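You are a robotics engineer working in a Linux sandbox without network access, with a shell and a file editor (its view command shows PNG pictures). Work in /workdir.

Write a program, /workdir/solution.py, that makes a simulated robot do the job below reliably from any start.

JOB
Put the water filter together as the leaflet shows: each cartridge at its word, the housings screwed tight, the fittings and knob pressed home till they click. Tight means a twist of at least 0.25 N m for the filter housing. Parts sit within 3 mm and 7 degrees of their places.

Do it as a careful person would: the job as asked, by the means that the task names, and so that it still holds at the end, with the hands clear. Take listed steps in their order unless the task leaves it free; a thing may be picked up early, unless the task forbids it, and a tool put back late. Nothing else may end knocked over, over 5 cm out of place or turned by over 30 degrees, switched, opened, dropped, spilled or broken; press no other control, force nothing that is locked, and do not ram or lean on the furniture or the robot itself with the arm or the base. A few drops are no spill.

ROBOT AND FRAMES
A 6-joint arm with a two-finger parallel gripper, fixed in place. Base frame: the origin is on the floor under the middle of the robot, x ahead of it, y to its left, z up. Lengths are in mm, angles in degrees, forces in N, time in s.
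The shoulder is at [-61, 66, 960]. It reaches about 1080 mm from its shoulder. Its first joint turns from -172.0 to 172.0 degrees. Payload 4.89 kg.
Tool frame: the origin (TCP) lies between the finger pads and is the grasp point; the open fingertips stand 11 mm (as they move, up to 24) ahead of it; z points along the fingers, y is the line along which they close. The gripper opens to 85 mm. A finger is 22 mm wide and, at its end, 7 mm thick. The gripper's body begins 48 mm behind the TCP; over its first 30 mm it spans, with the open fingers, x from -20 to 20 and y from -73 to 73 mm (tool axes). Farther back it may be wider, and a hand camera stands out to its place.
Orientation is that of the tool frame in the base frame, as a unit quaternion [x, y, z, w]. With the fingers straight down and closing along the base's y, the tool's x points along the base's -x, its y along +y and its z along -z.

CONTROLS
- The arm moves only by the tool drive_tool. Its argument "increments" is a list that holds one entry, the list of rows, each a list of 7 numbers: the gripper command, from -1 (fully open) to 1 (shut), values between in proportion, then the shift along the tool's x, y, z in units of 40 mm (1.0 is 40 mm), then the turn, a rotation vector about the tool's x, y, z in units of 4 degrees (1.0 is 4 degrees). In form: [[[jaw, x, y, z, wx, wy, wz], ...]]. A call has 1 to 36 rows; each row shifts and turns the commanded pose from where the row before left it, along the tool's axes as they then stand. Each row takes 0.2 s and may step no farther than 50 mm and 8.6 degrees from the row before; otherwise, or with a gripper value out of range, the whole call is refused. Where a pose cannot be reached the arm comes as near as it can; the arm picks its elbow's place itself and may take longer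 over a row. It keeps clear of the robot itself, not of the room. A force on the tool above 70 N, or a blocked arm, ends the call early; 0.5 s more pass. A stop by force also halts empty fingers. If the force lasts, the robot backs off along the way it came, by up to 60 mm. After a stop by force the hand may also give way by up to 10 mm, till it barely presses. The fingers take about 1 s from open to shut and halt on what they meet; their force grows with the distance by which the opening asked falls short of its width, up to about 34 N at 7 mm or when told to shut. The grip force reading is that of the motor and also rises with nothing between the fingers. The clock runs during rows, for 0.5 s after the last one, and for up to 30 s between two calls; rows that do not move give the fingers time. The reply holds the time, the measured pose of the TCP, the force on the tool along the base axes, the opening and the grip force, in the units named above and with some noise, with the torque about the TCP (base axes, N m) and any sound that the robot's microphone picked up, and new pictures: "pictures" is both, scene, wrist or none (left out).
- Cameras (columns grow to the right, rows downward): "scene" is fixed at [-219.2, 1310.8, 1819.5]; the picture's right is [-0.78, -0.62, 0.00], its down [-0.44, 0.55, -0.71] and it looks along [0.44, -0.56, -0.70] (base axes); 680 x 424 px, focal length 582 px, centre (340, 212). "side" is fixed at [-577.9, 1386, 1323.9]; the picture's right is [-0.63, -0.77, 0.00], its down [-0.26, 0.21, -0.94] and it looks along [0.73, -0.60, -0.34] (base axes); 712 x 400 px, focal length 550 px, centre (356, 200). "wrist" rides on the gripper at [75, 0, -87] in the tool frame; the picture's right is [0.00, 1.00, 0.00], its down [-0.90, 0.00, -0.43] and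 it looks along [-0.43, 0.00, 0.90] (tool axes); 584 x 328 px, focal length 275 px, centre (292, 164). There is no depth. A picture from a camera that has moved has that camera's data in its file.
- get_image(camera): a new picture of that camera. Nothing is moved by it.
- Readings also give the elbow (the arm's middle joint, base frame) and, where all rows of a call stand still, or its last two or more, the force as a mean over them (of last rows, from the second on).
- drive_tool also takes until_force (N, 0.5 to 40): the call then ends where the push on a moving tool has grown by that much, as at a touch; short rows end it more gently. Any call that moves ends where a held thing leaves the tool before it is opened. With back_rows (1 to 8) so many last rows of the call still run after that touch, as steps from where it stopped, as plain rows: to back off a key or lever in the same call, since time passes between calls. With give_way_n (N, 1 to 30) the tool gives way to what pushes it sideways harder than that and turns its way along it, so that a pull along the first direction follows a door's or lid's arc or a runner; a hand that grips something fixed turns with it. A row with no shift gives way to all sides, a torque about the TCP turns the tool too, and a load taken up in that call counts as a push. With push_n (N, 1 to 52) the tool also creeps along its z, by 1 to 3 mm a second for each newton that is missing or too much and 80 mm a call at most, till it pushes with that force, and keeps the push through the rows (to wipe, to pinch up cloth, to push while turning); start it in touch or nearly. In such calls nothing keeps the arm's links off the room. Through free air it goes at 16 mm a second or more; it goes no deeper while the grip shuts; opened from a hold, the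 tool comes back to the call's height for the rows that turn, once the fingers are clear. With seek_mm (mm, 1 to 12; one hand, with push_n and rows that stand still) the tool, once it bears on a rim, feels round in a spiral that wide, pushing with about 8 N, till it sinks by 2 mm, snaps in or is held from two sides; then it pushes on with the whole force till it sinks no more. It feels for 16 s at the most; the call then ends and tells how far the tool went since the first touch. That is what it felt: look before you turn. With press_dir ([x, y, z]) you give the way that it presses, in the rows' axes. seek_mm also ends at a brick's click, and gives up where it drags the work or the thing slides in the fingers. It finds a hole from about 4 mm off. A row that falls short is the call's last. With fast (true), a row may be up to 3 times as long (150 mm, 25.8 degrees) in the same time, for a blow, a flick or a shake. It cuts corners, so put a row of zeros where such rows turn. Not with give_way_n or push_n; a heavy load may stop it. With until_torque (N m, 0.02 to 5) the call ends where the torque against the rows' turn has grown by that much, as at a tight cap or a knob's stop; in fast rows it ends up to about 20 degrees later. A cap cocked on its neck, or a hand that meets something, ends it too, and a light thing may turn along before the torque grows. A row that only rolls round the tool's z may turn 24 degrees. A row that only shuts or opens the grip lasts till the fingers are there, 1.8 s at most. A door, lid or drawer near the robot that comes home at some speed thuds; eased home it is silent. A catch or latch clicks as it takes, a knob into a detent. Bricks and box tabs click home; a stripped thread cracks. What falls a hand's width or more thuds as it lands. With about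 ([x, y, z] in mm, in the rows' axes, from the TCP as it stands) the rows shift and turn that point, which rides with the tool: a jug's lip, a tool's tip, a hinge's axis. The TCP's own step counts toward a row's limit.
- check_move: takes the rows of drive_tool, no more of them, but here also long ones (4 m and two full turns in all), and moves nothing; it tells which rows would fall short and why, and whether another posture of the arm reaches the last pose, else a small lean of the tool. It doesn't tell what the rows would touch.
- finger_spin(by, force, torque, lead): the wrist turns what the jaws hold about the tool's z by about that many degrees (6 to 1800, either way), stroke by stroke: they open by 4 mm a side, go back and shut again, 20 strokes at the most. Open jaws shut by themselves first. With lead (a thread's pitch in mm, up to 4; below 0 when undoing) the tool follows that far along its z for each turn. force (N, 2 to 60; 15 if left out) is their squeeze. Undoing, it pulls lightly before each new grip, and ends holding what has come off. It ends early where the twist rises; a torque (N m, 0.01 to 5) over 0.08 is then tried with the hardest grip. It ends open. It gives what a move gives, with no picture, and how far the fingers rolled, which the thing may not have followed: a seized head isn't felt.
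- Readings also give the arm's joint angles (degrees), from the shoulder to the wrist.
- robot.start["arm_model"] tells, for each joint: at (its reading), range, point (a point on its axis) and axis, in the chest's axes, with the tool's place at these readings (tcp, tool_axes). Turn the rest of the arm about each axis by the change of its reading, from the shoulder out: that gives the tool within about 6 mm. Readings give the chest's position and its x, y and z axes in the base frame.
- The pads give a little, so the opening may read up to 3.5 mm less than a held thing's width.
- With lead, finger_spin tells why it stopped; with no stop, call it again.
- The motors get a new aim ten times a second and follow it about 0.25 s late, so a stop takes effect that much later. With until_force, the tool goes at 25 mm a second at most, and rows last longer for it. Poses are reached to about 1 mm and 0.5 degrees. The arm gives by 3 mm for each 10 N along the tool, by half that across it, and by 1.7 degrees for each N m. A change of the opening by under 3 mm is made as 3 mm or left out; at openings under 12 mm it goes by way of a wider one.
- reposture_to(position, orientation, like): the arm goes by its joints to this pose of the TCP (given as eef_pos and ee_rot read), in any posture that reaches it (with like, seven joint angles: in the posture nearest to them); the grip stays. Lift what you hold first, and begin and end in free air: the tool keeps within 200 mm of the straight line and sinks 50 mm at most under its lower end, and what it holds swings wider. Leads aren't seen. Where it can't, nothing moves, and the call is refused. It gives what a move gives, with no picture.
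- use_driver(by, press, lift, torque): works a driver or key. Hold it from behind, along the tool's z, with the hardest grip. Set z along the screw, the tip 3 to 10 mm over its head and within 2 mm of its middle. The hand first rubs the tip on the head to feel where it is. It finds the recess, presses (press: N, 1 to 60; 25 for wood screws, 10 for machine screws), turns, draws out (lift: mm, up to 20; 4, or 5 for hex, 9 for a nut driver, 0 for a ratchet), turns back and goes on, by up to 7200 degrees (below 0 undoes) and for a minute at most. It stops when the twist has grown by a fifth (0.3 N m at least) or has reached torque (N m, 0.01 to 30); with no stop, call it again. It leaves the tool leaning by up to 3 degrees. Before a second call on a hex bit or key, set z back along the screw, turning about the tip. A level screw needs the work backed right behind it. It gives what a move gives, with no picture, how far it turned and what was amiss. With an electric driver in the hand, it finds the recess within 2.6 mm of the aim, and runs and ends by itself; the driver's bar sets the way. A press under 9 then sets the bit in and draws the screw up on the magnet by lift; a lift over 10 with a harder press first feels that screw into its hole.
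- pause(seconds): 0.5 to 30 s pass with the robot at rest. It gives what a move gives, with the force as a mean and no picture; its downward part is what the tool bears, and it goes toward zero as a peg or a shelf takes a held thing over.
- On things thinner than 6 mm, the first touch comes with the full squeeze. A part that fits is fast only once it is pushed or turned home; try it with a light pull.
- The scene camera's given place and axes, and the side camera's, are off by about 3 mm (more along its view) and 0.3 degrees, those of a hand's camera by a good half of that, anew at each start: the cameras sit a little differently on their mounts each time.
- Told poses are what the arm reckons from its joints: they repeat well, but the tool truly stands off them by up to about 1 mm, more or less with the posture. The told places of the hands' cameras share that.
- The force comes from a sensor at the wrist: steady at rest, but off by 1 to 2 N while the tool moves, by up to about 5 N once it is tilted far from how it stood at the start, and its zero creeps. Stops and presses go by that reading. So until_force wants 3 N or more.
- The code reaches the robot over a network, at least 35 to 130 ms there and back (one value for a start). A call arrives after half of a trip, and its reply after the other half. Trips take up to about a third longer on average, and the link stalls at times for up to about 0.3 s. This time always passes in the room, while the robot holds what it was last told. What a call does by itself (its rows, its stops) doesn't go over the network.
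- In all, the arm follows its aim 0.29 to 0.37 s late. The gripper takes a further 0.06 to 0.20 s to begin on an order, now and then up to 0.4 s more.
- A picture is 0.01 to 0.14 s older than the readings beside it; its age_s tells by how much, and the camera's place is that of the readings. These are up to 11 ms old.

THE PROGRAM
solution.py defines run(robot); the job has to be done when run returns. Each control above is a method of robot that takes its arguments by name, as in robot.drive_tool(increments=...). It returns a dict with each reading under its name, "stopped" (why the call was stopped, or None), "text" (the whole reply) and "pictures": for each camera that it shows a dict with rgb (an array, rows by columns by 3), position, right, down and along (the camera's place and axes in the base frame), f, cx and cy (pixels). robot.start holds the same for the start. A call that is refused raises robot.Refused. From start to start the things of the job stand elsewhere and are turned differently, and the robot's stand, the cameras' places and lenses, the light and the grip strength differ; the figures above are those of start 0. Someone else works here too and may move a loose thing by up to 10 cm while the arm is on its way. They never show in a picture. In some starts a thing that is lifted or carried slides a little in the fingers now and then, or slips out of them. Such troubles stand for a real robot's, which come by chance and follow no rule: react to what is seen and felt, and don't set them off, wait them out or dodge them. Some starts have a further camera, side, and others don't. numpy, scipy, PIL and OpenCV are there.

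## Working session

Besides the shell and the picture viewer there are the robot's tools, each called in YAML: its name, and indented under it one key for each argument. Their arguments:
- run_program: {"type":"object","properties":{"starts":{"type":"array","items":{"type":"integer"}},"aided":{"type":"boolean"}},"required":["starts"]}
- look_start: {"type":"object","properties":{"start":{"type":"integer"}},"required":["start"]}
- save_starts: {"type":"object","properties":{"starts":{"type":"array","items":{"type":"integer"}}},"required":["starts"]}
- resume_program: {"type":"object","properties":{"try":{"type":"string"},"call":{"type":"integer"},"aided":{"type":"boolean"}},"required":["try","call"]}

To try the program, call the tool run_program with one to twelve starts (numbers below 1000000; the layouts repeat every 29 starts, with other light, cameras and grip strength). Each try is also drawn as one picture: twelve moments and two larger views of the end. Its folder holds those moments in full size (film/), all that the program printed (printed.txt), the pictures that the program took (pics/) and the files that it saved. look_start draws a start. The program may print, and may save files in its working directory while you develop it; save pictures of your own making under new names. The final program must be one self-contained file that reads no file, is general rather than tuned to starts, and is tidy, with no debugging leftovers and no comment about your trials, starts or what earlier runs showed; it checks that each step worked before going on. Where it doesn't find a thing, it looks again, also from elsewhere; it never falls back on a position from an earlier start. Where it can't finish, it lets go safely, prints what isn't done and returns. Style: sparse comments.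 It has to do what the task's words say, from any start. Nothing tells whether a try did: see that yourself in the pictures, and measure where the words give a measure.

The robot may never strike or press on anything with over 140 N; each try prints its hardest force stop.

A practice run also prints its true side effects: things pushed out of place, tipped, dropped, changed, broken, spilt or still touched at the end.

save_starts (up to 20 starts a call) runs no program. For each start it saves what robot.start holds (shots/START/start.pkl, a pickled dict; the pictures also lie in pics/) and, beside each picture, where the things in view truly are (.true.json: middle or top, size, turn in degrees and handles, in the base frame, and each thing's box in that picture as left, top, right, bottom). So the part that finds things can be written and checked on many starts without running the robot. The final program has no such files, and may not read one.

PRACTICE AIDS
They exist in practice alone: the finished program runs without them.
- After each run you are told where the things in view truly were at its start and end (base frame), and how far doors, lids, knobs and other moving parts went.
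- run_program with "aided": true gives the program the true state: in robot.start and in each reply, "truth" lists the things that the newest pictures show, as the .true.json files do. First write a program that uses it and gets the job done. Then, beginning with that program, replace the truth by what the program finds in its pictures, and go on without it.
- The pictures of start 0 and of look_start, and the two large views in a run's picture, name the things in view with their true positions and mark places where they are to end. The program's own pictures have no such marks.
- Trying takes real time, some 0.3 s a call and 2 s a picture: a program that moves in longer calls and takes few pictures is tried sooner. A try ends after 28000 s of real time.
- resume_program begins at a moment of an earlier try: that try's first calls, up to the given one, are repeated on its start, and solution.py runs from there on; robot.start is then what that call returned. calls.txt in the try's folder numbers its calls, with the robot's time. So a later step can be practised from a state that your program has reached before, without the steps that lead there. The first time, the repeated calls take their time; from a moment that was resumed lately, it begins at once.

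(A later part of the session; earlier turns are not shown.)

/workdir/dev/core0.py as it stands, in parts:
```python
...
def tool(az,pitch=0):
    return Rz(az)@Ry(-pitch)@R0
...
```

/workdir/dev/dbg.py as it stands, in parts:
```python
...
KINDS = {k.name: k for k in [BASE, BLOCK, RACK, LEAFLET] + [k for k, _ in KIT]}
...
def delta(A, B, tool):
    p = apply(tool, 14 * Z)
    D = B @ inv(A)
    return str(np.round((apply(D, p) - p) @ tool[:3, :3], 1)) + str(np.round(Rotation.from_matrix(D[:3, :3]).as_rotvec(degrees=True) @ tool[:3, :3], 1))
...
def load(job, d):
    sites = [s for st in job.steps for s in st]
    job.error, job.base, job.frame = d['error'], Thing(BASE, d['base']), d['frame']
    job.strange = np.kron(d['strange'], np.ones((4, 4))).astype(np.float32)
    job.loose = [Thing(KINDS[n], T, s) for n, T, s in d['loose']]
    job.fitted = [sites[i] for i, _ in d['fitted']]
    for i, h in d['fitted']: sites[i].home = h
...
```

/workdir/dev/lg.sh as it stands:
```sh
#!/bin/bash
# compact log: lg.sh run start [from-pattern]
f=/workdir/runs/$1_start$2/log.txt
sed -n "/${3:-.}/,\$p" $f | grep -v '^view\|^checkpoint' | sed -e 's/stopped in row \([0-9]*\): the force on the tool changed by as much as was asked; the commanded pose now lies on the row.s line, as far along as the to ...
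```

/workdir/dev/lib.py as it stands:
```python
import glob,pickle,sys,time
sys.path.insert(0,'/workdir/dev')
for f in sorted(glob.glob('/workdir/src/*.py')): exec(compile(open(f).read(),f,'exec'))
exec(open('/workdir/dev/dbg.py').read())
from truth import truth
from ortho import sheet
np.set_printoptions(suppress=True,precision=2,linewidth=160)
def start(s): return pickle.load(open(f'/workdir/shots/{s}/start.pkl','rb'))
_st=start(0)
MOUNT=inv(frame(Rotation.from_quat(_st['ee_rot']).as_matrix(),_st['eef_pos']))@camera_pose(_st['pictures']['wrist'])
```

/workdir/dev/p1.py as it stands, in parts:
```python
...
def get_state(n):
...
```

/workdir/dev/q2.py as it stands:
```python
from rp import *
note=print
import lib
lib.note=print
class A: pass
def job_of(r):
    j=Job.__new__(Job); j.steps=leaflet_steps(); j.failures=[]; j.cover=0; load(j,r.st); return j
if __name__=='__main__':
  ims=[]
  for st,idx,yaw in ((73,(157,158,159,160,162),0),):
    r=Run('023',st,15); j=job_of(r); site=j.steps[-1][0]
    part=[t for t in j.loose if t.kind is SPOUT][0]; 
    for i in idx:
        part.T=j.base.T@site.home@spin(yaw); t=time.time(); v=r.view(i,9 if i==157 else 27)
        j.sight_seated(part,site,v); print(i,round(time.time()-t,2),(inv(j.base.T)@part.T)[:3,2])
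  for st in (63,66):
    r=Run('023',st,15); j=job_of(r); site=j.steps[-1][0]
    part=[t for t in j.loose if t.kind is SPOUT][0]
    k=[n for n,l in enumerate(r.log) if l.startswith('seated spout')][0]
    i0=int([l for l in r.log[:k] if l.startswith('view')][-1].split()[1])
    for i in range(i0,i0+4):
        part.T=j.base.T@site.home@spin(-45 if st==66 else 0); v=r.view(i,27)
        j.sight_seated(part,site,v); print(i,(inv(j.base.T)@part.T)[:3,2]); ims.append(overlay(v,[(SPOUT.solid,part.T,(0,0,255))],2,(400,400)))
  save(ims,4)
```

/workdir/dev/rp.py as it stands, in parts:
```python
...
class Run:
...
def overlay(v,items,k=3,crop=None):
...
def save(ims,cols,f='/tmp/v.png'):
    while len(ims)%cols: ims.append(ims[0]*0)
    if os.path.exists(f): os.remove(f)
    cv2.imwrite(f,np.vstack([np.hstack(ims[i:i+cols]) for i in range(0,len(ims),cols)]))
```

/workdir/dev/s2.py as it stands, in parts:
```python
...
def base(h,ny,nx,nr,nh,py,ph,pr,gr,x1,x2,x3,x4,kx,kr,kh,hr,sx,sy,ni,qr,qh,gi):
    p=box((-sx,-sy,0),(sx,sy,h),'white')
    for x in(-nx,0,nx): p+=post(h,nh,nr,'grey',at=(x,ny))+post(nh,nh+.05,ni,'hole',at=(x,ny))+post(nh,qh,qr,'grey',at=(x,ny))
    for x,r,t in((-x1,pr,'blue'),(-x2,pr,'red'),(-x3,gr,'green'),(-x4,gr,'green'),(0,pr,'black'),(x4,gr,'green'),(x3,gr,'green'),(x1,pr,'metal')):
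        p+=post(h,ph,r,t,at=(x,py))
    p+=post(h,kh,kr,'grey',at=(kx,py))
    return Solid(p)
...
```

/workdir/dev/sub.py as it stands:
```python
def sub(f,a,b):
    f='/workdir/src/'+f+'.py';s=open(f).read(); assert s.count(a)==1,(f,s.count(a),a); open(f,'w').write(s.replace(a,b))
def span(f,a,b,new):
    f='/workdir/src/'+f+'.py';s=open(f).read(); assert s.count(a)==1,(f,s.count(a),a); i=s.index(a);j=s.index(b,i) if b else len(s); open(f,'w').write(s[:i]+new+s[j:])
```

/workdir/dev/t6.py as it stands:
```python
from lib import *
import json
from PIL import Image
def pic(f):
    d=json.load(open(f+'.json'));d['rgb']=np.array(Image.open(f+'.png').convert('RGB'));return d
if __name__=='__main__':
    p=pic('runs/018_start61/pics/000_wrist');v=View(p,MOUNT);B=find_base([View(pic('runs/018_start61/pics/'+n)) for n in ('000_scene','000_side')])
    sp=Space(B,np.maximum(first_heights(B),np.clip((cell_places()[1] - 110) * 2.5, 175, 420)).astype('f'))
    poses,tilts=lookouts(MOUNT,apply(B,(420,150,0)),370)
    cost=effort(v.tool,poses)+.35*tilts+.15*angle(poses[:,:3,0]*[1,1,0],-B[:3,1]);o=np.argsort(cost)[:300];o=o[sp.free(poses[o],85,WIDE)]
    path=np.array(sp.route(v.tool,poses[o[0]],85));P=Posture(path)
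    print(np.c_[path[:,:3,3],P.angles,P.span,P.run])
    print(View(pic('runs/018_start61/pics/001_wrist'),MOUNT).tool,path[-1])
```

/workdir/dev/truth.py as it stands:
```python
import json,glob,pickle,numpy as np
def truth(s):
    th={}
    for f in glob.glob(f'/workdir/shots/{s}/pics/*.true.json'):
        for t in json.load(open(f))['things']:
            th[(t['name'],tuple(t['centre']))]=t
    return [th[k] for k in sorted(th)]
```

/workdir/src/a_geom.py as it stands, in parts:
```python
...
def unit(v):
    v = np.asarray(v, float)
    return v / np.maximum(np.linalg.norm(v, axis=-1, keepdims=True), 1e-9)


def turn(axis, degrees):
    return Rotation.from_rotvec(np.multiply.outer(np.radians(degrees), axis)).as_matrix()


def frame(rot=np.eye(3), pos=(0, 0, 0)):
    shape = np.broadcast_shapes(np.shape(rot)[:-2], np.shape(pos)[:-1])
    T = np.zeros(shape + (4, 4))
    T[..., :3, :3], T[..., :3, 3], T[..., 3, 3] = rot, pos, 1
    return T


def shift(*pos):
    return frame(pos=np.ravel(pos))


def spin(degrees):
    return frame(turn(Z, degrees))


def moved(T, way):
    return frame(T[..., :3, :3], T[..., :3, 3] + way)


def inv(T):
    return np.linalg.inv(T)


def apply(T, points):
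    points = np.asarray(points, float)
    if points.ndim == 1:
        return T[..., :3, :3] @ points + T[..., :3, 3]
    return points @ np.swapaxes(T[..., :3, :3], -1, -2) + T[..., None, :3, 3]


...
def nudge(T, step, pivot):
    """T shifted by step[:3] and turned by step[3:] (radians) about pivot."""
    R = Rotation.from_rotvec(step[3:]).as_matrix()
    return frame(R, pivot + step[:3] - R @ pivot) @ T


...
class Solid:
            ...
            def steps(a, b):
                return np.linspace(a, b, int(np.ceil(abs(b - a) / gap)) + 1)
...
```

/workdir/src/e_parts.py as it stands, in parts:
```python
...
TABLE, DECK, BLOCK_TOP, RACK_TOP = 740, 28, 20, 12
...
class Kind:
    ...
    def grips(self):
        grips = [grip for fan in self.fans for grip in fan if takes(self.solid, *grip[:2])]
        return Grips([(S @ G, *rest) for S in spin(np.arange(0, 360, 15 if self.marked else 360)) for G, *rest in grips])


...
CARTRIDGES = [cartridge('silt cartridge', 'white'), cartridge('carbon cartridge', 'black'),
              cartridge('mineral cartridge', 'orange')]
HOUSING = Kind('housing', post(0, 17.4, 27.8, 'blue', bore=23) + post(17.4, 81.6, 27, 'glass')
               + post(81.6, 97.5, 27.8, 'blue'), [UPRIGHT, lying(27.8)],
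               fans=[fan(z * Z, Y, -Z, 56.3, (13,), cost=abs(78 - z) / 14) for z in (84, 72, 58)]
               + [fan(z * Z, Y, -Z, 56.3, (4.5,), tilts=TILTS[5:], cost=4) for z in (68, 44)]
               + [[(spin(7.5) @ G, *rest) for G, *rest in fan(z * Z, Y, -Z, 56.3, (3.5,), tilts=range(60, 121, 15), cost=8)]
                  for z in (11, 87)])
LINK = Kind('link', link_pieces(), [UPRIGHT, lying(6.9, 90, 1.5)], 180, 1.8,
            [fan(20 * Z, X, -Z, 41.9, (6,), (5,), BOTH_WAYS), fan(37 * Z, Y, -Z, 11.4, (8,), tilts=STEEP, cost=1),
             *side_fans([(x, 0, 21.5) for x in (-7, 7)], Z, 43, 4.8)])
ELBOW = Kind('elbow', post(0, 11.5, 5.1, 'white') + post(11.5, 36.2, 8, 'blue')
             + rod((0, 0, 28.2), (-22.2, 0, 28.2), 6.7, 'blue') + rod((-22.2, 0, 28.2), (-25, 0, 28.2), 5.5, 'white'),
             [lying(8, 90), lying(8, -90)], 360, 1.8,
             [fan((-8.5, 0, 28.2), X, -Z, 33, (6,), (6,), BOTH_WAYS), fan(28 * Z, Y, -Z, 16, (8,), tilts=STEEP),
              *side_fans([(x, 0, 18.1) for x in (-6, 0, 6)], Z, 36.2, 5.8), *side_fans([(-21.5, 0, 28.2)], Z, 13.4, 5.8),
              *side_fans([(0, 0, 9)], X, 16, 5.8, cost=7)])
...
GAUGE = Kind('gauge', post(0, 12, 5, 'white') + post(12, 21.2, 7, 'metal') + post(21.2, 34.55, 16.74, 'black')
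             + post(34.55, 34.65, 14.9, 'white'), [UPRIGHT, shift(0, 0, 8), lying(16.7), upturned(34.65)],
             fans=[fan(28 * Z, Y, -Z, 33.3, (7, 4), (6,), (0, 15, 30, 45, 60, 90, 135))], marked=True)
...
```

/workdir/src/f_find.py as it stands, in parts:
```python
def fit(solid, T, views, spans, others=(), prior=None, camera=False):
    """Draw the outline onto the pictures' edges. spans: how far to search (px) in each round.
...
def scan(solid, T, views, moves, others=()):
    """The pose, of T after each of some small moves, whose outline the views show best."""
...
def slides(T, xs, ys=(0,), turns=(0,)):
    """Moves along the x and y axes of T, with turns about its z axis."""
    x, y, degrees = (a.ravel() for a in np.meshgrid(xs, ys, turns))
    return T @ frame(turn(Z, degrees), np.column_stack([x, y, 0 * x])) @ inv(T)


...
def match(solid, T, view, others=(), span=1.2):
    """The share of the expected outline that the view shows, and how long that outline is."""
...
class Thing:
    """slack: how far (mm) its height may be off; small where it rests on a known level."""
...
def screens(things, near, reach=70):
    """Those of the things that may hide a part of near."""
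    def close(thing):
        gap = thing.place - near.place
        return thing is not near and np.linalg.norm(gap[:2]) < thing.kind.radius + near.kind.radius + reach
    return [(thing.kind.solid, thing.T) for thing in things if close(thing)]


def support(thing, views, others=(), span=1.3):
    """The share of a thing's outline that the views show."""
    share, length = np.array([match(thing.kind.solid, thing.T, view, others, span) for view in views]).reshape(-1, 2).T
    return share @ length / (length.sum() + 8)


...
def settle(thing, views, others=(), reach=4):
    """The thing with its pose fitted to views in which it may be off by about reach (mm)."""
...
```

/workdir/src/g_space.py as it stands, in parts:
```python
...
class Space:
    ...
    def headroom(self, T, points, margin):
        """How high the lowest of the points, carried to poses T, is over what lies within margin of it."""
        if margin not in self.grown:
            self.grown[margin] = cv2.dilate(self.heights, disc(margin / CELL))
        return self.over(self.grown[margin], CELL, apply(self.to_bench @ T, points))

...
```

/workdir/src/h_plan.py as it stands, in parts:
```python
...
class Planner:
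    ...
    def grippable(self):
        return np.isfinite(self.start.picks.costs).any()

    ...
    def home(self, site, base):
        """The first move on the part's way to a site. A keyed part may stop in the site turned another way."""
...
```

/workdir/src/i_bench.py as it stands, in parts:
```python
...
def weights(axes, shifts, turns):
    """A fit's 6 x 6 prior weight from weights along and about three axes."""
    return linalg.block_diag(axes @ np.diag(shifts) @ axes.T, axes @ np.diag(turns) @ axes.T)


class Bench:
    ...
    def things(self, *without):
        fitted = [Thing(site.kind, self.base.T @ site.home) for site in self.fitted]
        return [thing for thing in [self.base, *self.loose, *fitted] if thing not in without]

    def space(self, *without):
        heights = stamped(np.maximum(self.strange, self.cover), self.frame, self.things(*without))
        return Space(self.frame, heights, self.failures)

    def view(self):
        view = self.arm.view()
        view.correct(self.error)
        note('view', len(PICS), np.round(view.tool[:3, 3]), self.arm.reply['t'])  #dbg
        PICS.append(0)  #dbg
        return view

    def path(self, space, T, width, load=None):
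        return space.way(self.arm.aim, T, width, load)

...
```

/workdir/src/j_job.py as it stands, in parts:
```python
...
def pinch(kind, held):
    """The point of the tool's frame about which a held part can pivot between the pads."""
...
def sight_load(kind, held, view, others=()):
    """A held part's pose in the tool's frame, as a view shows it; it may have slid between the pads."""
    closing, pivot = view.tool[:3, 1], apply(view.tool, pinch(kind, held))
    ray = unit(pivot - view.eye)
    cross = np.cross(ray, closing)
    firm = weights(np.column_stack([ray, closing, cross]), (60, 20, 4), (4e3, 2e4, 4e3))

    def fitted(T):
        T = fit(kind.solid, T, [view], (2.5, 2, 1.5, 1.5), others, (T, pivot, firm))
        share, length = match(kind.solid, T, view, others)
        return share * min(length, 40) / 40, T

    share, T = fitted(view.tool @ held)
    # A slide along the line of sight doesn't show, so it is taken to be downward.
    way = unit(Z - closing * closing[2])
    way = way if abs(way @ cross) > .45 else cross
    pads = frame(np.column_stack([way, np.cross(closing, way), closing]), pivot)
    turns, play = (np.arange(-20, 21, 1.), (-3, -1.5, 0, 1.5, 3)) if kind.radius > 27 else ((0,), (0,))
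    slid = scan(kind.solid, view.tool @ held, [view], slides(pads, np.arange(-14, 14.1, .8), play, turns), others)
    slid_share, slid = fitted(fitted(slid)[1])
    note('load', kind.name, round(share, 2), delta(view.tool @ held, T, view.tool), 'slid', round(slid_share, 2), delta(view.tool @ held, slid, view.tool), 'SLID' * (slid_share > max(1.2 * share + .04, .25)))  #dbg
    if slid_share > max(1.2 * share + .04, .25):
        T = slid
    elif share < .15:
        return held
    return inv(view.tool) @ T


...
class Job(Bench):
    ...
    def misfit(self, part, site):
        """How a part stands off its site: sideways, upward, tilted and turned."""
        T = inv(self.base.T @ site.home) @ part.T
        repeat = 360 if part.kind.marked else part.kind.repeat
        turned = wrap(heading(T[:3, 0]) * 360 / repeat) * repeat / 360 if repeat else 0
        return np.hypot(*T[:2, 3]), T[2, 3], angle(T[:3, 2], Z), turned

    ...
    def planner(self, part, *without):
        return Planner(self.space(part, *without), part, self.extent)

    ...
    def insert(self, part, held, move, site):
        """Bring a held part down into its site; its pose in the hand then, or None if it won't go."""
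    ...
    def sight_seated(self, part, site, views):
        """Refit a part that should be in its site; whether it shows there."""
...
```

```bash
cd /workdir/dev; cat > q9.py <<'EOF'
from q2 import *
r=Run('027',135,12); j=job_of(r); site=j.steps[4][1]
part=[t for t in j.loose if t.kind is ELBOW][0]
ims=[]
for i,yaw,w in ((95,140,40),(96,140,34),(97,140,34),(100,0,22),(101,0,0),(102,0,0)):
    v=r.view(i,w)
    part.T=j.base.T@site.home@spin(yaw); j.sight_seated(part,site,[v])
    others=screens(j.things(part),part)
    T0=part.T@spin(-j.misfit(part,site)[3]+yaw)
    print(i,[ (d,round(float(support(Thing(ELBOW,T0@spin(d)),[v],others)),2)) for d in range(-18,19,3)])
    ims.append(overlay(v,[(ELBOW.solid,part.T,(0,0,255))],4,(400,400)))
save(ims,3)
EOF
OMP_NUM_THREADS=1 python q9.py
```

```text
base 0.57 272 [-0.   0.2  0.5] -0.01
seated elbow 0.65 1 [  0.    1.7   0.2 147.3]
95 [(-18, 0.4), (-15, 0.42), (-12, 0.48), (-9, 0.54), (-6, 0.54), (-3, 0.58), (0, 0.59), (3, 0.62), (6, 0.61), (9, 0.6), (12, 0.64), (15, 0.59), (18, 0.55)]
base 0.71 129 [ 0.2  0.2 -0.2] -0.04
seated elbow 0.58 1 [  0.    1.    0.2 137. ]
96 [(-18, 0.34), (-15, 0.37), (-12, 0.4), (-9, 0.44), (-6, 0.51), (-3, 0.56), (0, 0.54), (3, 0.48), (6, 0.44), (9, 0.43), (12, 0.4), (15, 0.4), (18, 0.38)]
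base 0.75 141 [ 0.1 -0.  -0.5] -0.03
seated elbow 0.57 1 [  0.    1.3   0.4 137.1]
97 [(-18, 0.3), (-15, 0.3), (-12, 0.3), (-9, 0.36), (-6, 0.44), (-3, 0.55), (0, 0.46), (3, 0.38), (6, 0.37), (9, 0.33), (12, 0.32), (15, 0.33), (18, 0.36)]
base 0.88 104 [ 0.3 -0.4  0.1] -0.05
seated elbow 0.66 1 [ 0.   0.2  0.5 -9.4]
100 [(-18, 0.43), (-15, 0.5), (-12, 0.58), (-9, 0.66), (-6, 0.55), (-3, 0.51), (0, 0.48), (3, 0.47), (6, 0.36), (9, 0.35), (12, 0.32), (15, 0.31), (18, 0.31)]
base 0.82 83 [-0.6 -0.2 -0.1] 0.05
seated elbow 0.61 1 [ 0.   2.4  0.2 -8.5]
101 [(-18, 0.42), (-15, 0.47), (-12, 0.57), (-9, 0.61), (-6, 0.55), (-3, 0.5), (0, 0.44), (3, 0.46), (6, 0.44), (9, 0.45), (12, 0.43), (15, 0.42), (18, 0.42)]
base 0.79 82 [-0.5 -0.2 -0. ] 0.04
seated elbow 0.59 1 [  0.1   1.6   0.2 -11. ]
102 [(-18, 0.43), (-15, 0.5), (-12, 0.6), (-9, 0.59), (-6, 0.51), (-3, 0.48), (0, 0.46), (3, 0.44), (6, 0.45), (9, 0.43), (12, 0.47), (15, 0.45), (18, 0.45)]
```

View /tmp/v.png

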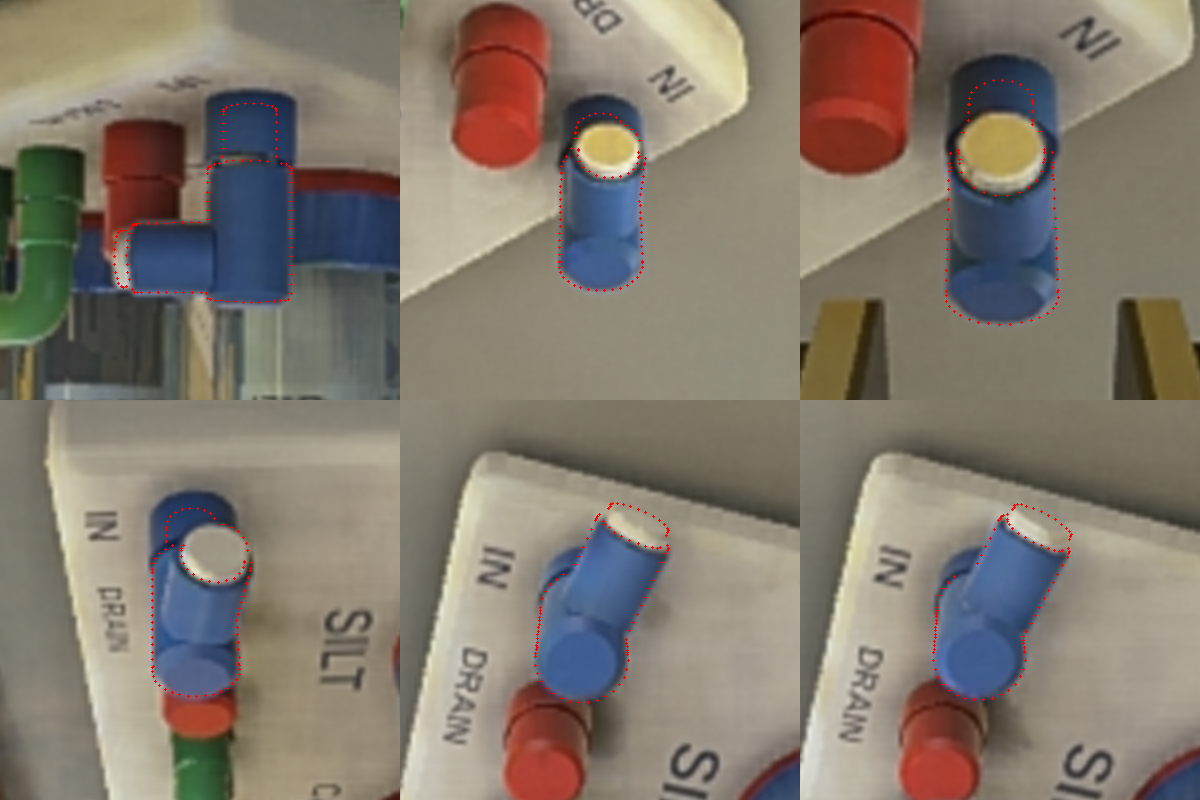

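```bash
cd /workdir/runs; for d in 027_*; do awk -v d=$d '/^view/{v=$2} /^load/{ if ($3<0.3 || $4<0.3 && $4>0 || /SLID/) print d, v, $0}' $d/log.txt | cut -c1-150; done | grep -v 'housing\|seal\|cartridge' | head -70
```

```text
027_start130 81 load link 0.17 [-0.1 -0.  -0.1][ 0.3  0.  -0.2] slid 0.3 [-0.8  0.2  5.2][-0.1  7.6 -0.8] SLID
027_start130 92 load link 0.15 [-0.2  0.  -0.1][ 0.2 -0.  -0.4] slid 0.29 [1.  0.  3.7][ 1.6  8.1 -0.8] SLID
027_start133 115 load link 0.26 [0.3 0.1 0.2][-0.2 -0.1  0.7] slid 0.19 [ 1.  -0.1  5.2][ 0.4 14.   0.5] 
027_start133 116 load link 0.25 [0.1 0.1 0.1][ 0.2 -0.   0.6] slid 0.28 [ 1.2 -0.  -3. ][-0.9 -3.1  1.3] 
027_start133 117 load link 0.28 [0.2 0.2 0.1][0.2 0.  0.6] slid 0.25 [ 2.2 -0.2  4.4][ 1.  19.   0.1] 
027_start133 118 load link 0.28 [0.  0.2 0. ][0.1 0.  0.5] slid 0.39 [ 1.   0.3 -3.1][-0.3 -3.9  3.1] SLID
027_start133 126 load link 0.2 [0.3 0.1 0.2][-0.1  0.   0.5] slid 0.28 [-0.1  0.1  3.7][0.1 1.3 0.7] 
027_start133 191 load knob 0.63 [0.1 0.2 0.1][-0.4  0.1  0.1] slid 0.85 [0.2 0.4 0.6][-0.7  0.3  0.2] SLID
```

```bash
cd /workdir/dev; W=140 ./lg.sh 027 133 'CARRY link' | head -64; W=140 ./lg.sh 027 130 'CARRY link' | head -30
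```

```text
CARRY link ([170.4, 112. , 0.1]), tilt, 0.1, yaw, 90.0) to ([322.5, 144.3, 0.3]), tilt, 0.1, yaw, 135.4) aside cost 9.1 gape 29.4 tilts [0. 
confirm link 0.6 [0.3 0.3 -0. ] 1.4
confirm link 0.6 [-0.1 0. -0. ] 0.4
pick link short 0.4 None opening 12.1 11.4 F [-1.27 0.26 0.64]
held 0.44 [0.3 0.2 0. ][-0. 0. 0.2]
bring True 12 None 12.1
load link 0.67 [0.2 -0. 0.1][0.2 0. -0.2] slid 0.67 [-1.3 -0.1 3. ][0. 1. -0.4] 
confirm link 0.64 [1.6 1.6 0. ] 0.2
CARRY link ([320.8, 147.7, 0.3]), tilt, 0.1, yaw, 135.8) to ([-54., -42., 28.]), tilt, 0.0, yaw, 180.0) seated cost 2.4 gape 59.9 tilts [0. 
confirm link 0.72 [-0.9 -1.3 0. ] 0.1
confirm link 0.77 [-0.1 0.2 0. ] 0.2
pick link short 1.2 None opening 42.0 41.9 F [-0.53 0.06 0.54]
held 0.69 [-0.3 0.4 -0. ][-0. -0.1 -0.4]
bring True 20 None 42.0
load link 0.59 [0.1 0.1 0. ][0.2 -0.2 -0.1] slid 0.58 [-1.4 0.1 2. ][0.1 0.3 -0.2] 
base 0.77 347 [-0.8 -0.2 -0.1] 0.02
insert link 0 0
feel 10.3 sunk 0.3 [-1.94 -0.92 6.2 ]
in 0.5 F@5 [0.3 0.7 0.1] []
base 0.75 362 [0.1 -0.2 -0.1] -0.04
seated link 0.53 1 [0. -0. 0.3 0.6]
base 0.75 363 [0. -0.1 -0. ] 0.01
seated link 0.52 1 [0. -0.1 0.2 0.9]
press 34 [1.5 -0. 1. ] F@16 [-0.4 0. 3.7] []
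base 0.74 359 [-0. 0.1 0.1] 0.03
seated link 0.5 1 [0.1 0. 0.3 0.4]
DONE link 668.1
CARRY link ([379. , 73.5, 0.5]), tilt, 0.1, yaw, 11.5) to ([54., -42., 28.]), tilt, 0.0, yaw, 180.0) seated cost 3.3 gape 59.9 tilts [15. 15
confirm link 0.66 [-0.5 0.3 0. ] 0.7
confirm link 0.56 [0. 0.3 0. ] 0.5
pick link short 0.7 None opening 42.0 41.9 F [0.33 0.27 0.47]
held 0.49 [0.5 0.5 0.1][-0.1 -0. 0.4]
bring True 29 None 40.7
load link 0.26 [0.3 0.1 0.2][-0.2 -0.1 0.7] slid 0.19 [1. -0.1 5.2][0.4 14. 0.5] 
base 0.51 251 [0.1 0.3 -0.1] -0.01
insert link 0 0
feel 12.1 sunk 0.1 [-1.18 -1.13 7.99]
load link 0.25 [0.1 0.1 0.1][0.2 -0. 0.6] slid 0.28 [1.2 -0. -3. ][-0.9 -3.1 1.3] 
base 0.53 236 [-0. 0.1 -0.2] 0.01
insert link 3 0
feel 13.0 sunk 0.1 [-0.38 -0.55 7.21]
load link 0.28 [0.2 0.2 0.1][0.2 0. 0.6] slid 0.25 [2.2 -0.2 4.4][1. 19. 0.1] 
base 0.54 252 [0.1 0. -0.2] -0.02
insert link -3 0
feel 12.0 sunk 0.1 [-0.57 -1.67 6.87]
load link 0.28 [0. 0.2 0. ][0.1 0. 0.5] slid 0.39 [1. 0.3 -3.1][-0.3 -3.9 3.1] SLID
base 0.49 229 [0.1 -0.1 -0.2] -0.04
insert link 0 2.8
feel 15.3 sunk 0.2 [-0.93 -1.63 7.14]
load link 0.44 [0.1 0.1 0. ][0.1 0. 1.2] slid 0.47 [-0.5 0. 1.5][-0.7 2.6 2.3] 
base 0.54 212 [-0.1 -0.1 -0.2] 0.01
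insert link 0 -2.8
feel 15.7 sunk 0.1 [-1.21 -0.94 6.89]
load link 0.47 [-0. 0. -0.][-0.2 0. 0.9] slid 0.46 [-1.5 -0.1 2.6][-1.2 2.5 2.4] 
base 0.51 226 [0. -0. -0.2] 0.02
insert link 0 0
feel 14.6 sunk 0.5 [-2.59 -2.09 6.21]
feel 14.0 sunk 0.2 [-1.19 -1.89 6.8 ]
feel 13.9 sunk 0.2 [-0.93 -1.45 6.82]
load link 0.5 [-0. -0. -0.][-0.2 0. 0.8] slid 0.38 [1.4 0.3 4.7][-2. 16.1 1.3] 
base 0.55 219 [-0.1 0.1 -0.1] -0.01
insert link 6 0
feel 15.9 sunk 0.1 [-0.81 -0.39 7.47]
load link 0.53 [0. -0. 0.][-0.3 -0.1 0.8] slid 0.44 [-0.1 0. 1.8][-1.6 3.8 1.7] 
CARRY link ([206.9, 150.1, 0.6]), tilt, 0.1, yaw, 44.0) to ([-54., -42., 28.]), tilt, 0.0, yaw, 0.0) seated cost 5.4 gape 53.9 tilts [0. 0.]
confirm link 0.52 [-0.3 0.4 -0. ] 0.1
confirm link 0.57 [-0.3 -0.2 -0. ] 0.1
pick link short 1.3 None opening 42.2 41.9 F [0. 0.68 0.1 ]
held 0.48 [-0.4 -0.2 -0. ][-0. 0. -0.1]
bring True 19 None 40.7
load link 0.17 [-0.1 -0. -0.1][0.3 0. -0.2] slid 0.3 [-0.8 0.2 5.2][-0.1 7.6 -0.8] SLID
base 0.78 339 [-0.8 -0.1 -0.1] -0.03
insert link 0 0
feel 7.7 sunk 0.1 [-0.39 -3.28 6. ]
feel 7.6 sunk 0.1 [-0.34 -3.19 6.08]
feel 7.6 sunk 0.1 [-0.53 0.45 6.57]
load link 0.32 [0.2 0. 0.1][0.5 -0. -0.3] slid 0.32 [0.1 0.1 0.5][1.4 1.1 -0.5] 
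base 0.79 343 [-0.1 -0. -0.1] -0.02
insert link 3 0
feel 7.7 sunk 0.1 [-0.08 1.05 6.09]
load link 0.34 [-0.1 0.1 -0.1][0.2 -0.2 -1. ] slid 0.33 [-0.3 0.1 0. ][0.1 -1.3 -1.7] 
base 0.8 338 [0.1 0. -0. ] -0.03
insert link -3 0
feel 8.3 sunk 0.1 [-1.19 1.11 6.5 ]
load link 0.35 [-0. -0. -0.][-0.2 -0.2 -0.3] slid 0.33 [-0.1 0. 0.2][-0.3 -1.2 -0.5] 
base 0.79 341 [0.1 -0.2 0. ] 0.0
insert link 0 2.8
feel 8.4 sunk 0.1 [-1.2 0.51 6.35]
load link 0.33 [-0. 0. -0.][-0.2 -0.1 -0.2] slid 0.31 [-0.2 0. 0.2][-0.4 -0.2 -0.3] 
base 0.8 337 [0.1 -0. -0.2] 0.03
insert link 0 -2.8
feel 8.9 sunk 0.2 [-1.26 0.81 6.18]
load link 0.36 [-0. 0. -0.][0.2 -0.1 -0.7] slid 0.36 [-0.3 0.1 0.2][0.2 0.8 -1.5] 
base 0.79 350 [-0. 0.1 0. ] 0.0
```

```bash
cat > /tmp/ed2.py <<'EOF'
import sys; sys.path.insert(0,'/workdir/dev')
from sub import *
span('j_job','''    share, T = fitted(view.tool @ held)
''','''    note('load',''','''    share, T = fitted(view.tool @ held)
    # A slide along the line of sight doesn't show, so it is taken to be downward.
    way = unit(Z - closing * closing[2])
    way = way if abs(way @ cross) > .45 else cross
    pads = frame(np.column_stack([way, np.cross(closing, way), closing]), pivot)
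    turns, play = (np.arange(-20, 21, 1.), (-3, -1.5, 0, 1.5, 3)) if kind.radius > 27 else ((0,), (0,))
    moves, options = slides(pads, np.arange(-14, 14.1, .8), play, turns), []
    for twist in (0, -8, 8, -14, 14, -20, 20) if kind in (LINK, ELBOW) and share < .45 else (0,):
        start = nudge(view.tool @ held, np.r_[0, 0, 0, np.radians(twist) * (view.tool @ held)[:3, 2]], pivot)
        options.append(fitted(fitted(scan(kind.solid, start, [view], moves, others))[1]))
    slid_share, slid = max(options, key=lambda option: option[0])
''')
EOF
python /tmp/ed2.py; cd /workdir/dev; cat > q10.py <<'EOF'
from q2 import *
import lib
ims=[]
for st,state,i0,idx,yaw in ((133,10,114,(115,116),None),(130,9,80,(81,82,92),None)):
    r=Run('027',st,state); j=job_of(r)
    k=[n for n,l in enumerate(r.log) if l.startswith('view %d '%i0)][0]
    print(r.log[k-1][:100],'|',r.log[k+1][:100])
    v0=r.view(i0,42)
    part=min((t for t in j.loose if t.kind is LINK),key=lambda t:np.linalg.norm(t.place-v0.tool[:3,3]))
    part=settle(part,[v0]); held=inv(v0.tool)@part.T
    for i in idx:
        v=r.view(i,41);t=time.time(); h=sight_load(LINK,held,v);print(time.time()-t)
        ims.append(overlay(v,[(LINK.solid,v.tool@h,(0,0,255))],3,(400,400)))
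save(ims,3)
EOF
sed -i 's/^lib.note=print/lib.note=print\nimport t6/' q2.py; OMP_NUM_THREADS=1 python q10.py
```

```text
pick link short 0.7 None opening 42.0 41.9 F [0.33 0.27 0.47] | held 0.49 [0.5 0.5 0.1][-0.1 -0.   0.4]
load link 0.27 [0.3 0.1 0.2][-0.2 -0.   0.8] slid 0.5 [-0.2  0.2 -0.3][-1.8 -2.   9.5] SLID
1.9191365242004395
load link 0.21 [0.3 0.  0.2][ 0.1 -0.   0.6] slid 0.43 [-2.  -0.1  2.1][-1.6 -1.8  8.5] SLID
1.7902560234069824
pick link short 1.3 None opening 42.2 41.9 F [0.   0.68 0.1 ] | held 0.48 [-0.4 -0.2 -0. ][-0.   0.  -0.1]
load link 0.18 [-0.1 -0.1 -0.1][ 0.4  0.  -0.1] slid 0.59 [0.3 0.6 0.4][  0.5  -0.5 -16. ] SLID
2.642223834991455
load link 0.18 [0. 0. 0.][-0.1  0.1  0.2] slid 0.49 [-0.1  0.4  1.1][ -0.2   1.2 -15.6] SLID
2.226536750793457
load link 0.15 [-0.2  0.  -0.1][ 0.3  0.  -0.4] slid 0.5 [-0.2  0.4  1.1][ -0.1   1.6 -16.1] SLID
2.540550470352173
```

View /tmp/v.png

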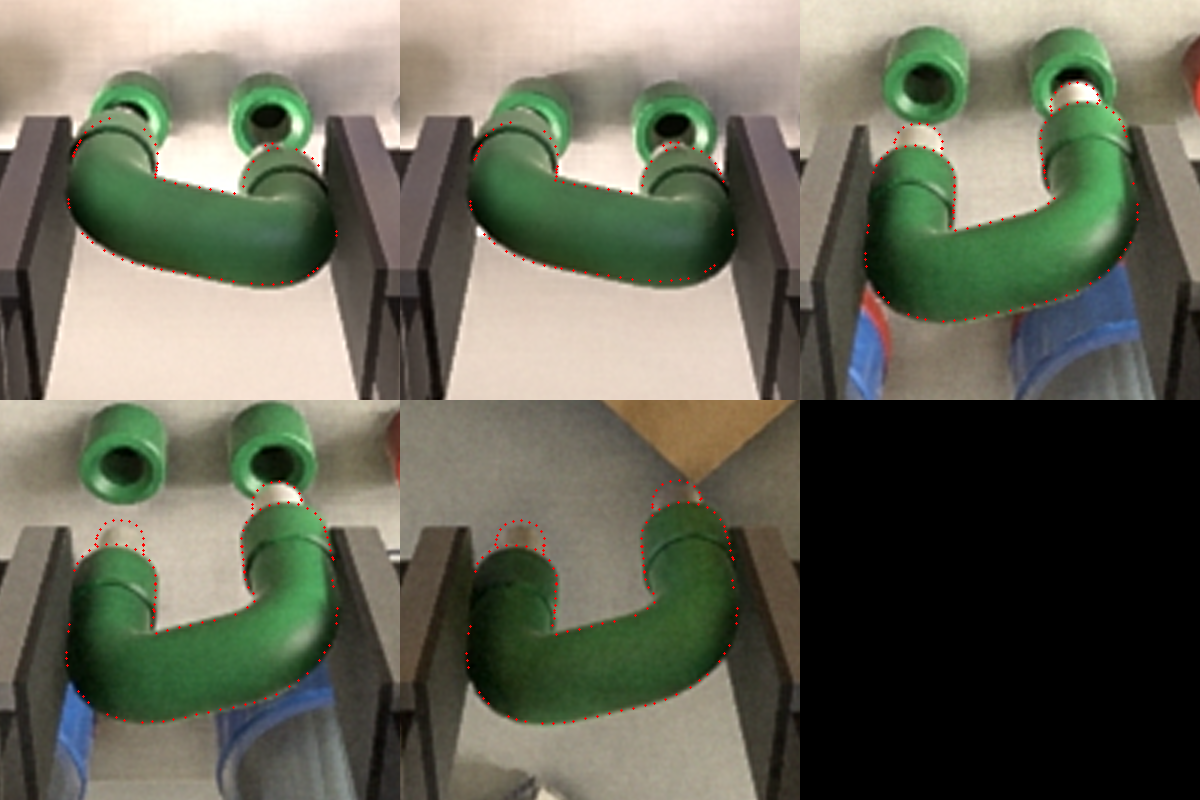

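```bash
cd /workdir/dev; cat > q11.py <<'EOF'
from q2 import *
ims=[]
r=Run('027',133,10); j=job_of(r)
v0=r.view(114,42)
part=min((t for t in j.loose if t.kind is LINK),key=lambda t:np.linalg.norm(t.place-v0.tool[:3,3]))
part=settle(part,[v0]); held=inv(v0.tool)@part.T; print(pinch(LINK,held),held.round(2))
view=r.view(115,41);kind=LINK
closing, pivot = view.tool[:3, 1], apply(view.tool, pinch(kind, held))
ray = unit(pivot - view.eye); cross = np.cross(ray, closing)
firm = weights(np.column_stack([ray, closing, cross]), (60, 20, 4), (4e3, 2e4, 4e3))
for tw in (8,11,14,17,20):
    T0=view.tool@held
    T=nudge(T0, np.r_[0, 0, 0, np.radians(-tw) * T0[:3, 2]], pivot)
    a=match(kind.solid,T,view)
    for _ in range(2): T = fit(kind.solid, T, [view], (2.5, 2, 1.5, 1.5), (), (T, pivot, firm))
    print(tw,a,match(kind.solid,T,view),delta(T0,T,view.tool))
    ims.append(overlay(view,[(LINK.solid,T,(0,0,255))],3,(400,400)))
save(ims,3)
EOF
OMP_NUM_THREADS=1 python q11.py
```

```text
[-0.83  0.   19.98] [[ 0.01 -0.97  0.26 -4.94]
 [-1.   -0.01 -0.01  0.41]
 [ 0.01 -0.26 -0.97 36.62]
 [ 0.    0.    0.    1.  ]]
8 (0.4679023081288223, 79) (0.4653272931028849, 76) [ 0.   0.2 -0. ][-2.7 -0.2 10.5]
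11 (0.48821482570040053, 79) (0.4706029926751933, 73) [ 0.  -0.  -0.1][-2.4 -0.2 11.8]
14 (0.47718322765161486, 76) (0.4840746213395225, 78) [ 0.1 -0.2 -0. ][-2.6  0.  12.5]
17 (0.4572968718323624, 77) (0.47250372687227793, 78) [ 0.1 -0.3  0. ][-2.8  0.2 13.4]
20 (0.29303114965341437, 81) (0.4584401939337683, 81) [ 0.1 -0.4  0.1][-3.6  0.5 15.4]
```

```bash
cd /workdir/dev; cat > mc.py <<'EOF'
"""Monte Carlo of dropped poses: is there anything the planner can do?"""
from p1 import *
STARTS=[29,30,33,35,36,38,41,43,45,49,50,54,56,60,61,63,66,68,69,71,73,75,80,81,82,84]
def stage(n,kind):
    d=get_state(n);job=Job(Dummy);load(job,d);job.arm.aim=d['aim'];job.extent=[Thing(t.kind,t.T) for t in job.things()]
    job.seek=lambda *a:None
    for s in [s for st in job.steps for s in st]:
        if s.kind is kind: return job,s,[t for t in job.loose if t.kind is kind][0]
        job.loose.remove([t for t in job.loose if t.kind is s.kind][0]);job.fitted.append(s)
        if s.kind is HOUSING: s.home=moved(s.home,-6*Z)
def drop(job,site,part,rng):
    k=part.kind;sp=job.space(part);a,b=part.place,apply(job.base.T,site.home[:3,3])
    rests=[r for r in k.rests if apply(r,k.points)[:,2].min()<2]
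    if k is LINK or k in CARTRIDGES or k is HOUSING: rests=rests[1:]
    if k is GAUGE: rests=rests[1:]
    for _ in range(200):
        p=a+(b-a)*rng.uniform(0,1)+rng.normal(0,30,3);p[2]=TABLE
        rest=rests[rng.integers(len(rests))]
        T=frame(turn(Z,rng.uniform(0,360)),p)@shift(-apply(rest,k.middle)*[1,1,0])@rest
        if sp.headroom(T,k.points,0)<-1: continue
        rolls=k.repeat==0 and abs(rest[2,2])<.5
        way=unit(np.cross(T[:3,2],Z)) if rolls else turn(Z,rng.uniform(0,360))@X
        for _ in range(int(rng.uniform(0,120 if rolls else 25))):
            if sp.headroom(moved(T,way),k.points,0)<-1: break
            T=moved(T,way)
        return T
def trial(kind,i):
    rng=np.random.default_rng(i);n=STARTS[i%len(STARTS)]
    job,site,part=stage(n,kind);part.T=drop(job,site,part,rng);return job,site,part
if __name__=='__main__':
  N=int(sys.argv[1])
  for name in sys.argv[2:]:
    kind=[k for k in KINDS.values() if k.name.startswith(name)][0];bad=[];t0=time.time()
    for i in range(N):
        job,site,part=trial(kind,i)
        near=[t for t in job.loose if t is not part and t.kind.fans and np.linalg.norm(t.place-part.place)-t.kind.radius-kind.radius<70]
        if not job.planner(part).grippable() and not any(job.planner(part,o).grippable() for o in near): bad.append(i)
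    print(name,len(kind.grips.poses),'ungrippable',len(bad),'of',N,bad,round(time.time()-t0),flush=True)
EOF
export OMP_NUM_THREADS=1; (python mc.py 52 silt link stopper knob > /tmp/m1.txt &  python mc.py 52 housing elbow gauge spout > /tmp/m2.txt; wait); cat /tmp/m1.txt /tmp/m2.txt
```

```text
silt 66 ungrippable 11 of 52 [3, 5, 9, 10, 14, 15, 23, 33, 42, 46, 47] 14
link 156 ungrippable 15 of 52 [3, 7, 10, 11, 13, 14, 17, 22, 27, 32, 35, 37, 40, 45, 51] 13
stopper 130 ungrippable 35 of 52 [0, 2, 4, 6, 8, 10, 11, 12, 17, 18, 21, 22, 23, 24, 25, 26, 27, 28, 29, 31, 32, 33, 36, 37, 38, 39, 40, 41, 44, 45, 46, 47, 48, 49, 51] 13
knob 38 ungrippable 10 of 52 [7, 10, 22, 29, 32, 37, 38, 40, 45, 47] 14
housing 120 ungrippable 0 of 52 [] 19
elbow 208 ungrippable 5 of 52 [11, 16, 27, 37, 51] 14
gauge 912 ungrippable 42 of 52 [0, 2, 3, 4, 5, 6, 7, 8, 10, 14, 17, 18, 19, 20, 21, 22, 23, 24, 25, 26, 27, 29, 30, 31, 32, 33, 34, 36, 37, 38, 39, 40, 41, 42, 43, 44, 46, 47, 48, 49, 50, 51] 11Traceback (most recent call last):
  File "/workdir/dev/mc.py", line 35, in <module>
    job,site,part=trial(kind,i)
                  ~~~~~^^^^^^^^
  File "/workdir/dev/mc.py", line 29, in trial
    job,site,part=stage(n,kind);part.T=drop(job,site,part,rng);return job,site,part
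                  ~~~~~^^^^^^^^
  File "/workdir/dev/mc.py", line 8, in stage
    if s.kind is kind: return job,s,[t for t in job.loose if t.kind is kind][0]
                                    ~~~~~~~~~~~~~~~~~~~~~~~~~~~~~~~~~~~~~~~~^^^
IndexError: list index out of range
```

```bash
cd /workdir/runs; for d in 02[2-7]_*; do n=$(grep -c '^CARRY' $d/log.txt); k=$(grep -c '^dropped' $d/log.txt); s=$(grep -c 'SLID' $d/log.txt); [ $n -gt 6 ] && echo "$d carries $n drops $k slid $s $(grep -A1 '^dropped' $d/log.txt | grep '^seek' | awk '{printf $2" "}')"; done; grep -h -A12 '^dropped' 027_*/log.txt | grep '^dropped\|^seek\|^admit' | cut -c1-170; python -c "import mujoco" ; python -c "import pybullet"
```

```text
022_start60 carries 33 drops 0 slid 0 
022_start63 carries 33 drops 0 slid 0 
023_start60 carries 15 drops 0 slid 0 
023_start63 carries 36 drops 0 slid 0 
023_start66 carries 24 drops 0 slid 0 
023_start73 carries 24 drops 1 slid 0 seal 
025_start63 carries 7 drops 0 slid 0 
025_start66 carries 7 drops 0 slid 0 
025_start68 carries 7 drops 0 slid 0 
027_start130 carries 35 drops 0 slid 3 
027_start132 carries 25 drops 0 slid 1 
027_start133 carries 28 drops 3 slid 2 seal seal mineral 
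027_start135 carries 18 drops 0 slid 0 
027_start137 carries 11 drops 1 slid 0 housing 
027_start141 carries 11 drops 0 slid 0 
dropped stopped in row 4: the held thing left the tool; the commanded pose is now the measured one 0.0 []
seek seal [288.5 442.5 853.8]
admit seal 0.82 True (array([  39.4, -190.1,   12.3]), 'tilt', 0.1, 'yaw', 0.0)
dropped stopped in row 4: the held thing left the tool; the commanded pose is now the measured one 0.0 []
seek seal [271.8 440.1 840.9]
admit seal 0.8 False (array([  50.8, -201.2,    5.3]), 'tilt', 12.8, 'yaw', 0.9)
dropped stopped in row 5: the held thing left the tool; the commanded pose is now the measured one 0.0 []
seek mineral cartridge [346.3 690.8 900. ]
admit mineral cartridge 0.49 True (array([-209.3,  -60.7,   -0.3]), 'tilt', 0.1, 'yaw', 0.0)
dropped stopped in row 7: the held thing left the tool; the commanded pose is now the measured one 4.7 []
seek mineral cartridge [ 711.8 -526.3  974.4]
admit mineral cartridge 0.65 True (array([-196.6,   61.7,   18.5]), 'tilt', 90.0, 'yaw', 31.4)
dropped stopped in row 6: the held thing left the tool; the commanded pose is now the measured one 5.3 []
seek housing [ 766.1 -412.3  918.2]
admit housing 0.54 True (array([-276.2, -185. ,   27.7]), 'tilt', 90.0, 'yaw', 46.6)Traceback (most recent call last):
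  File "<string>", line 1, in <module>
    import pybullet
ModuleNotFoundError: No module named 'pybullet'
```

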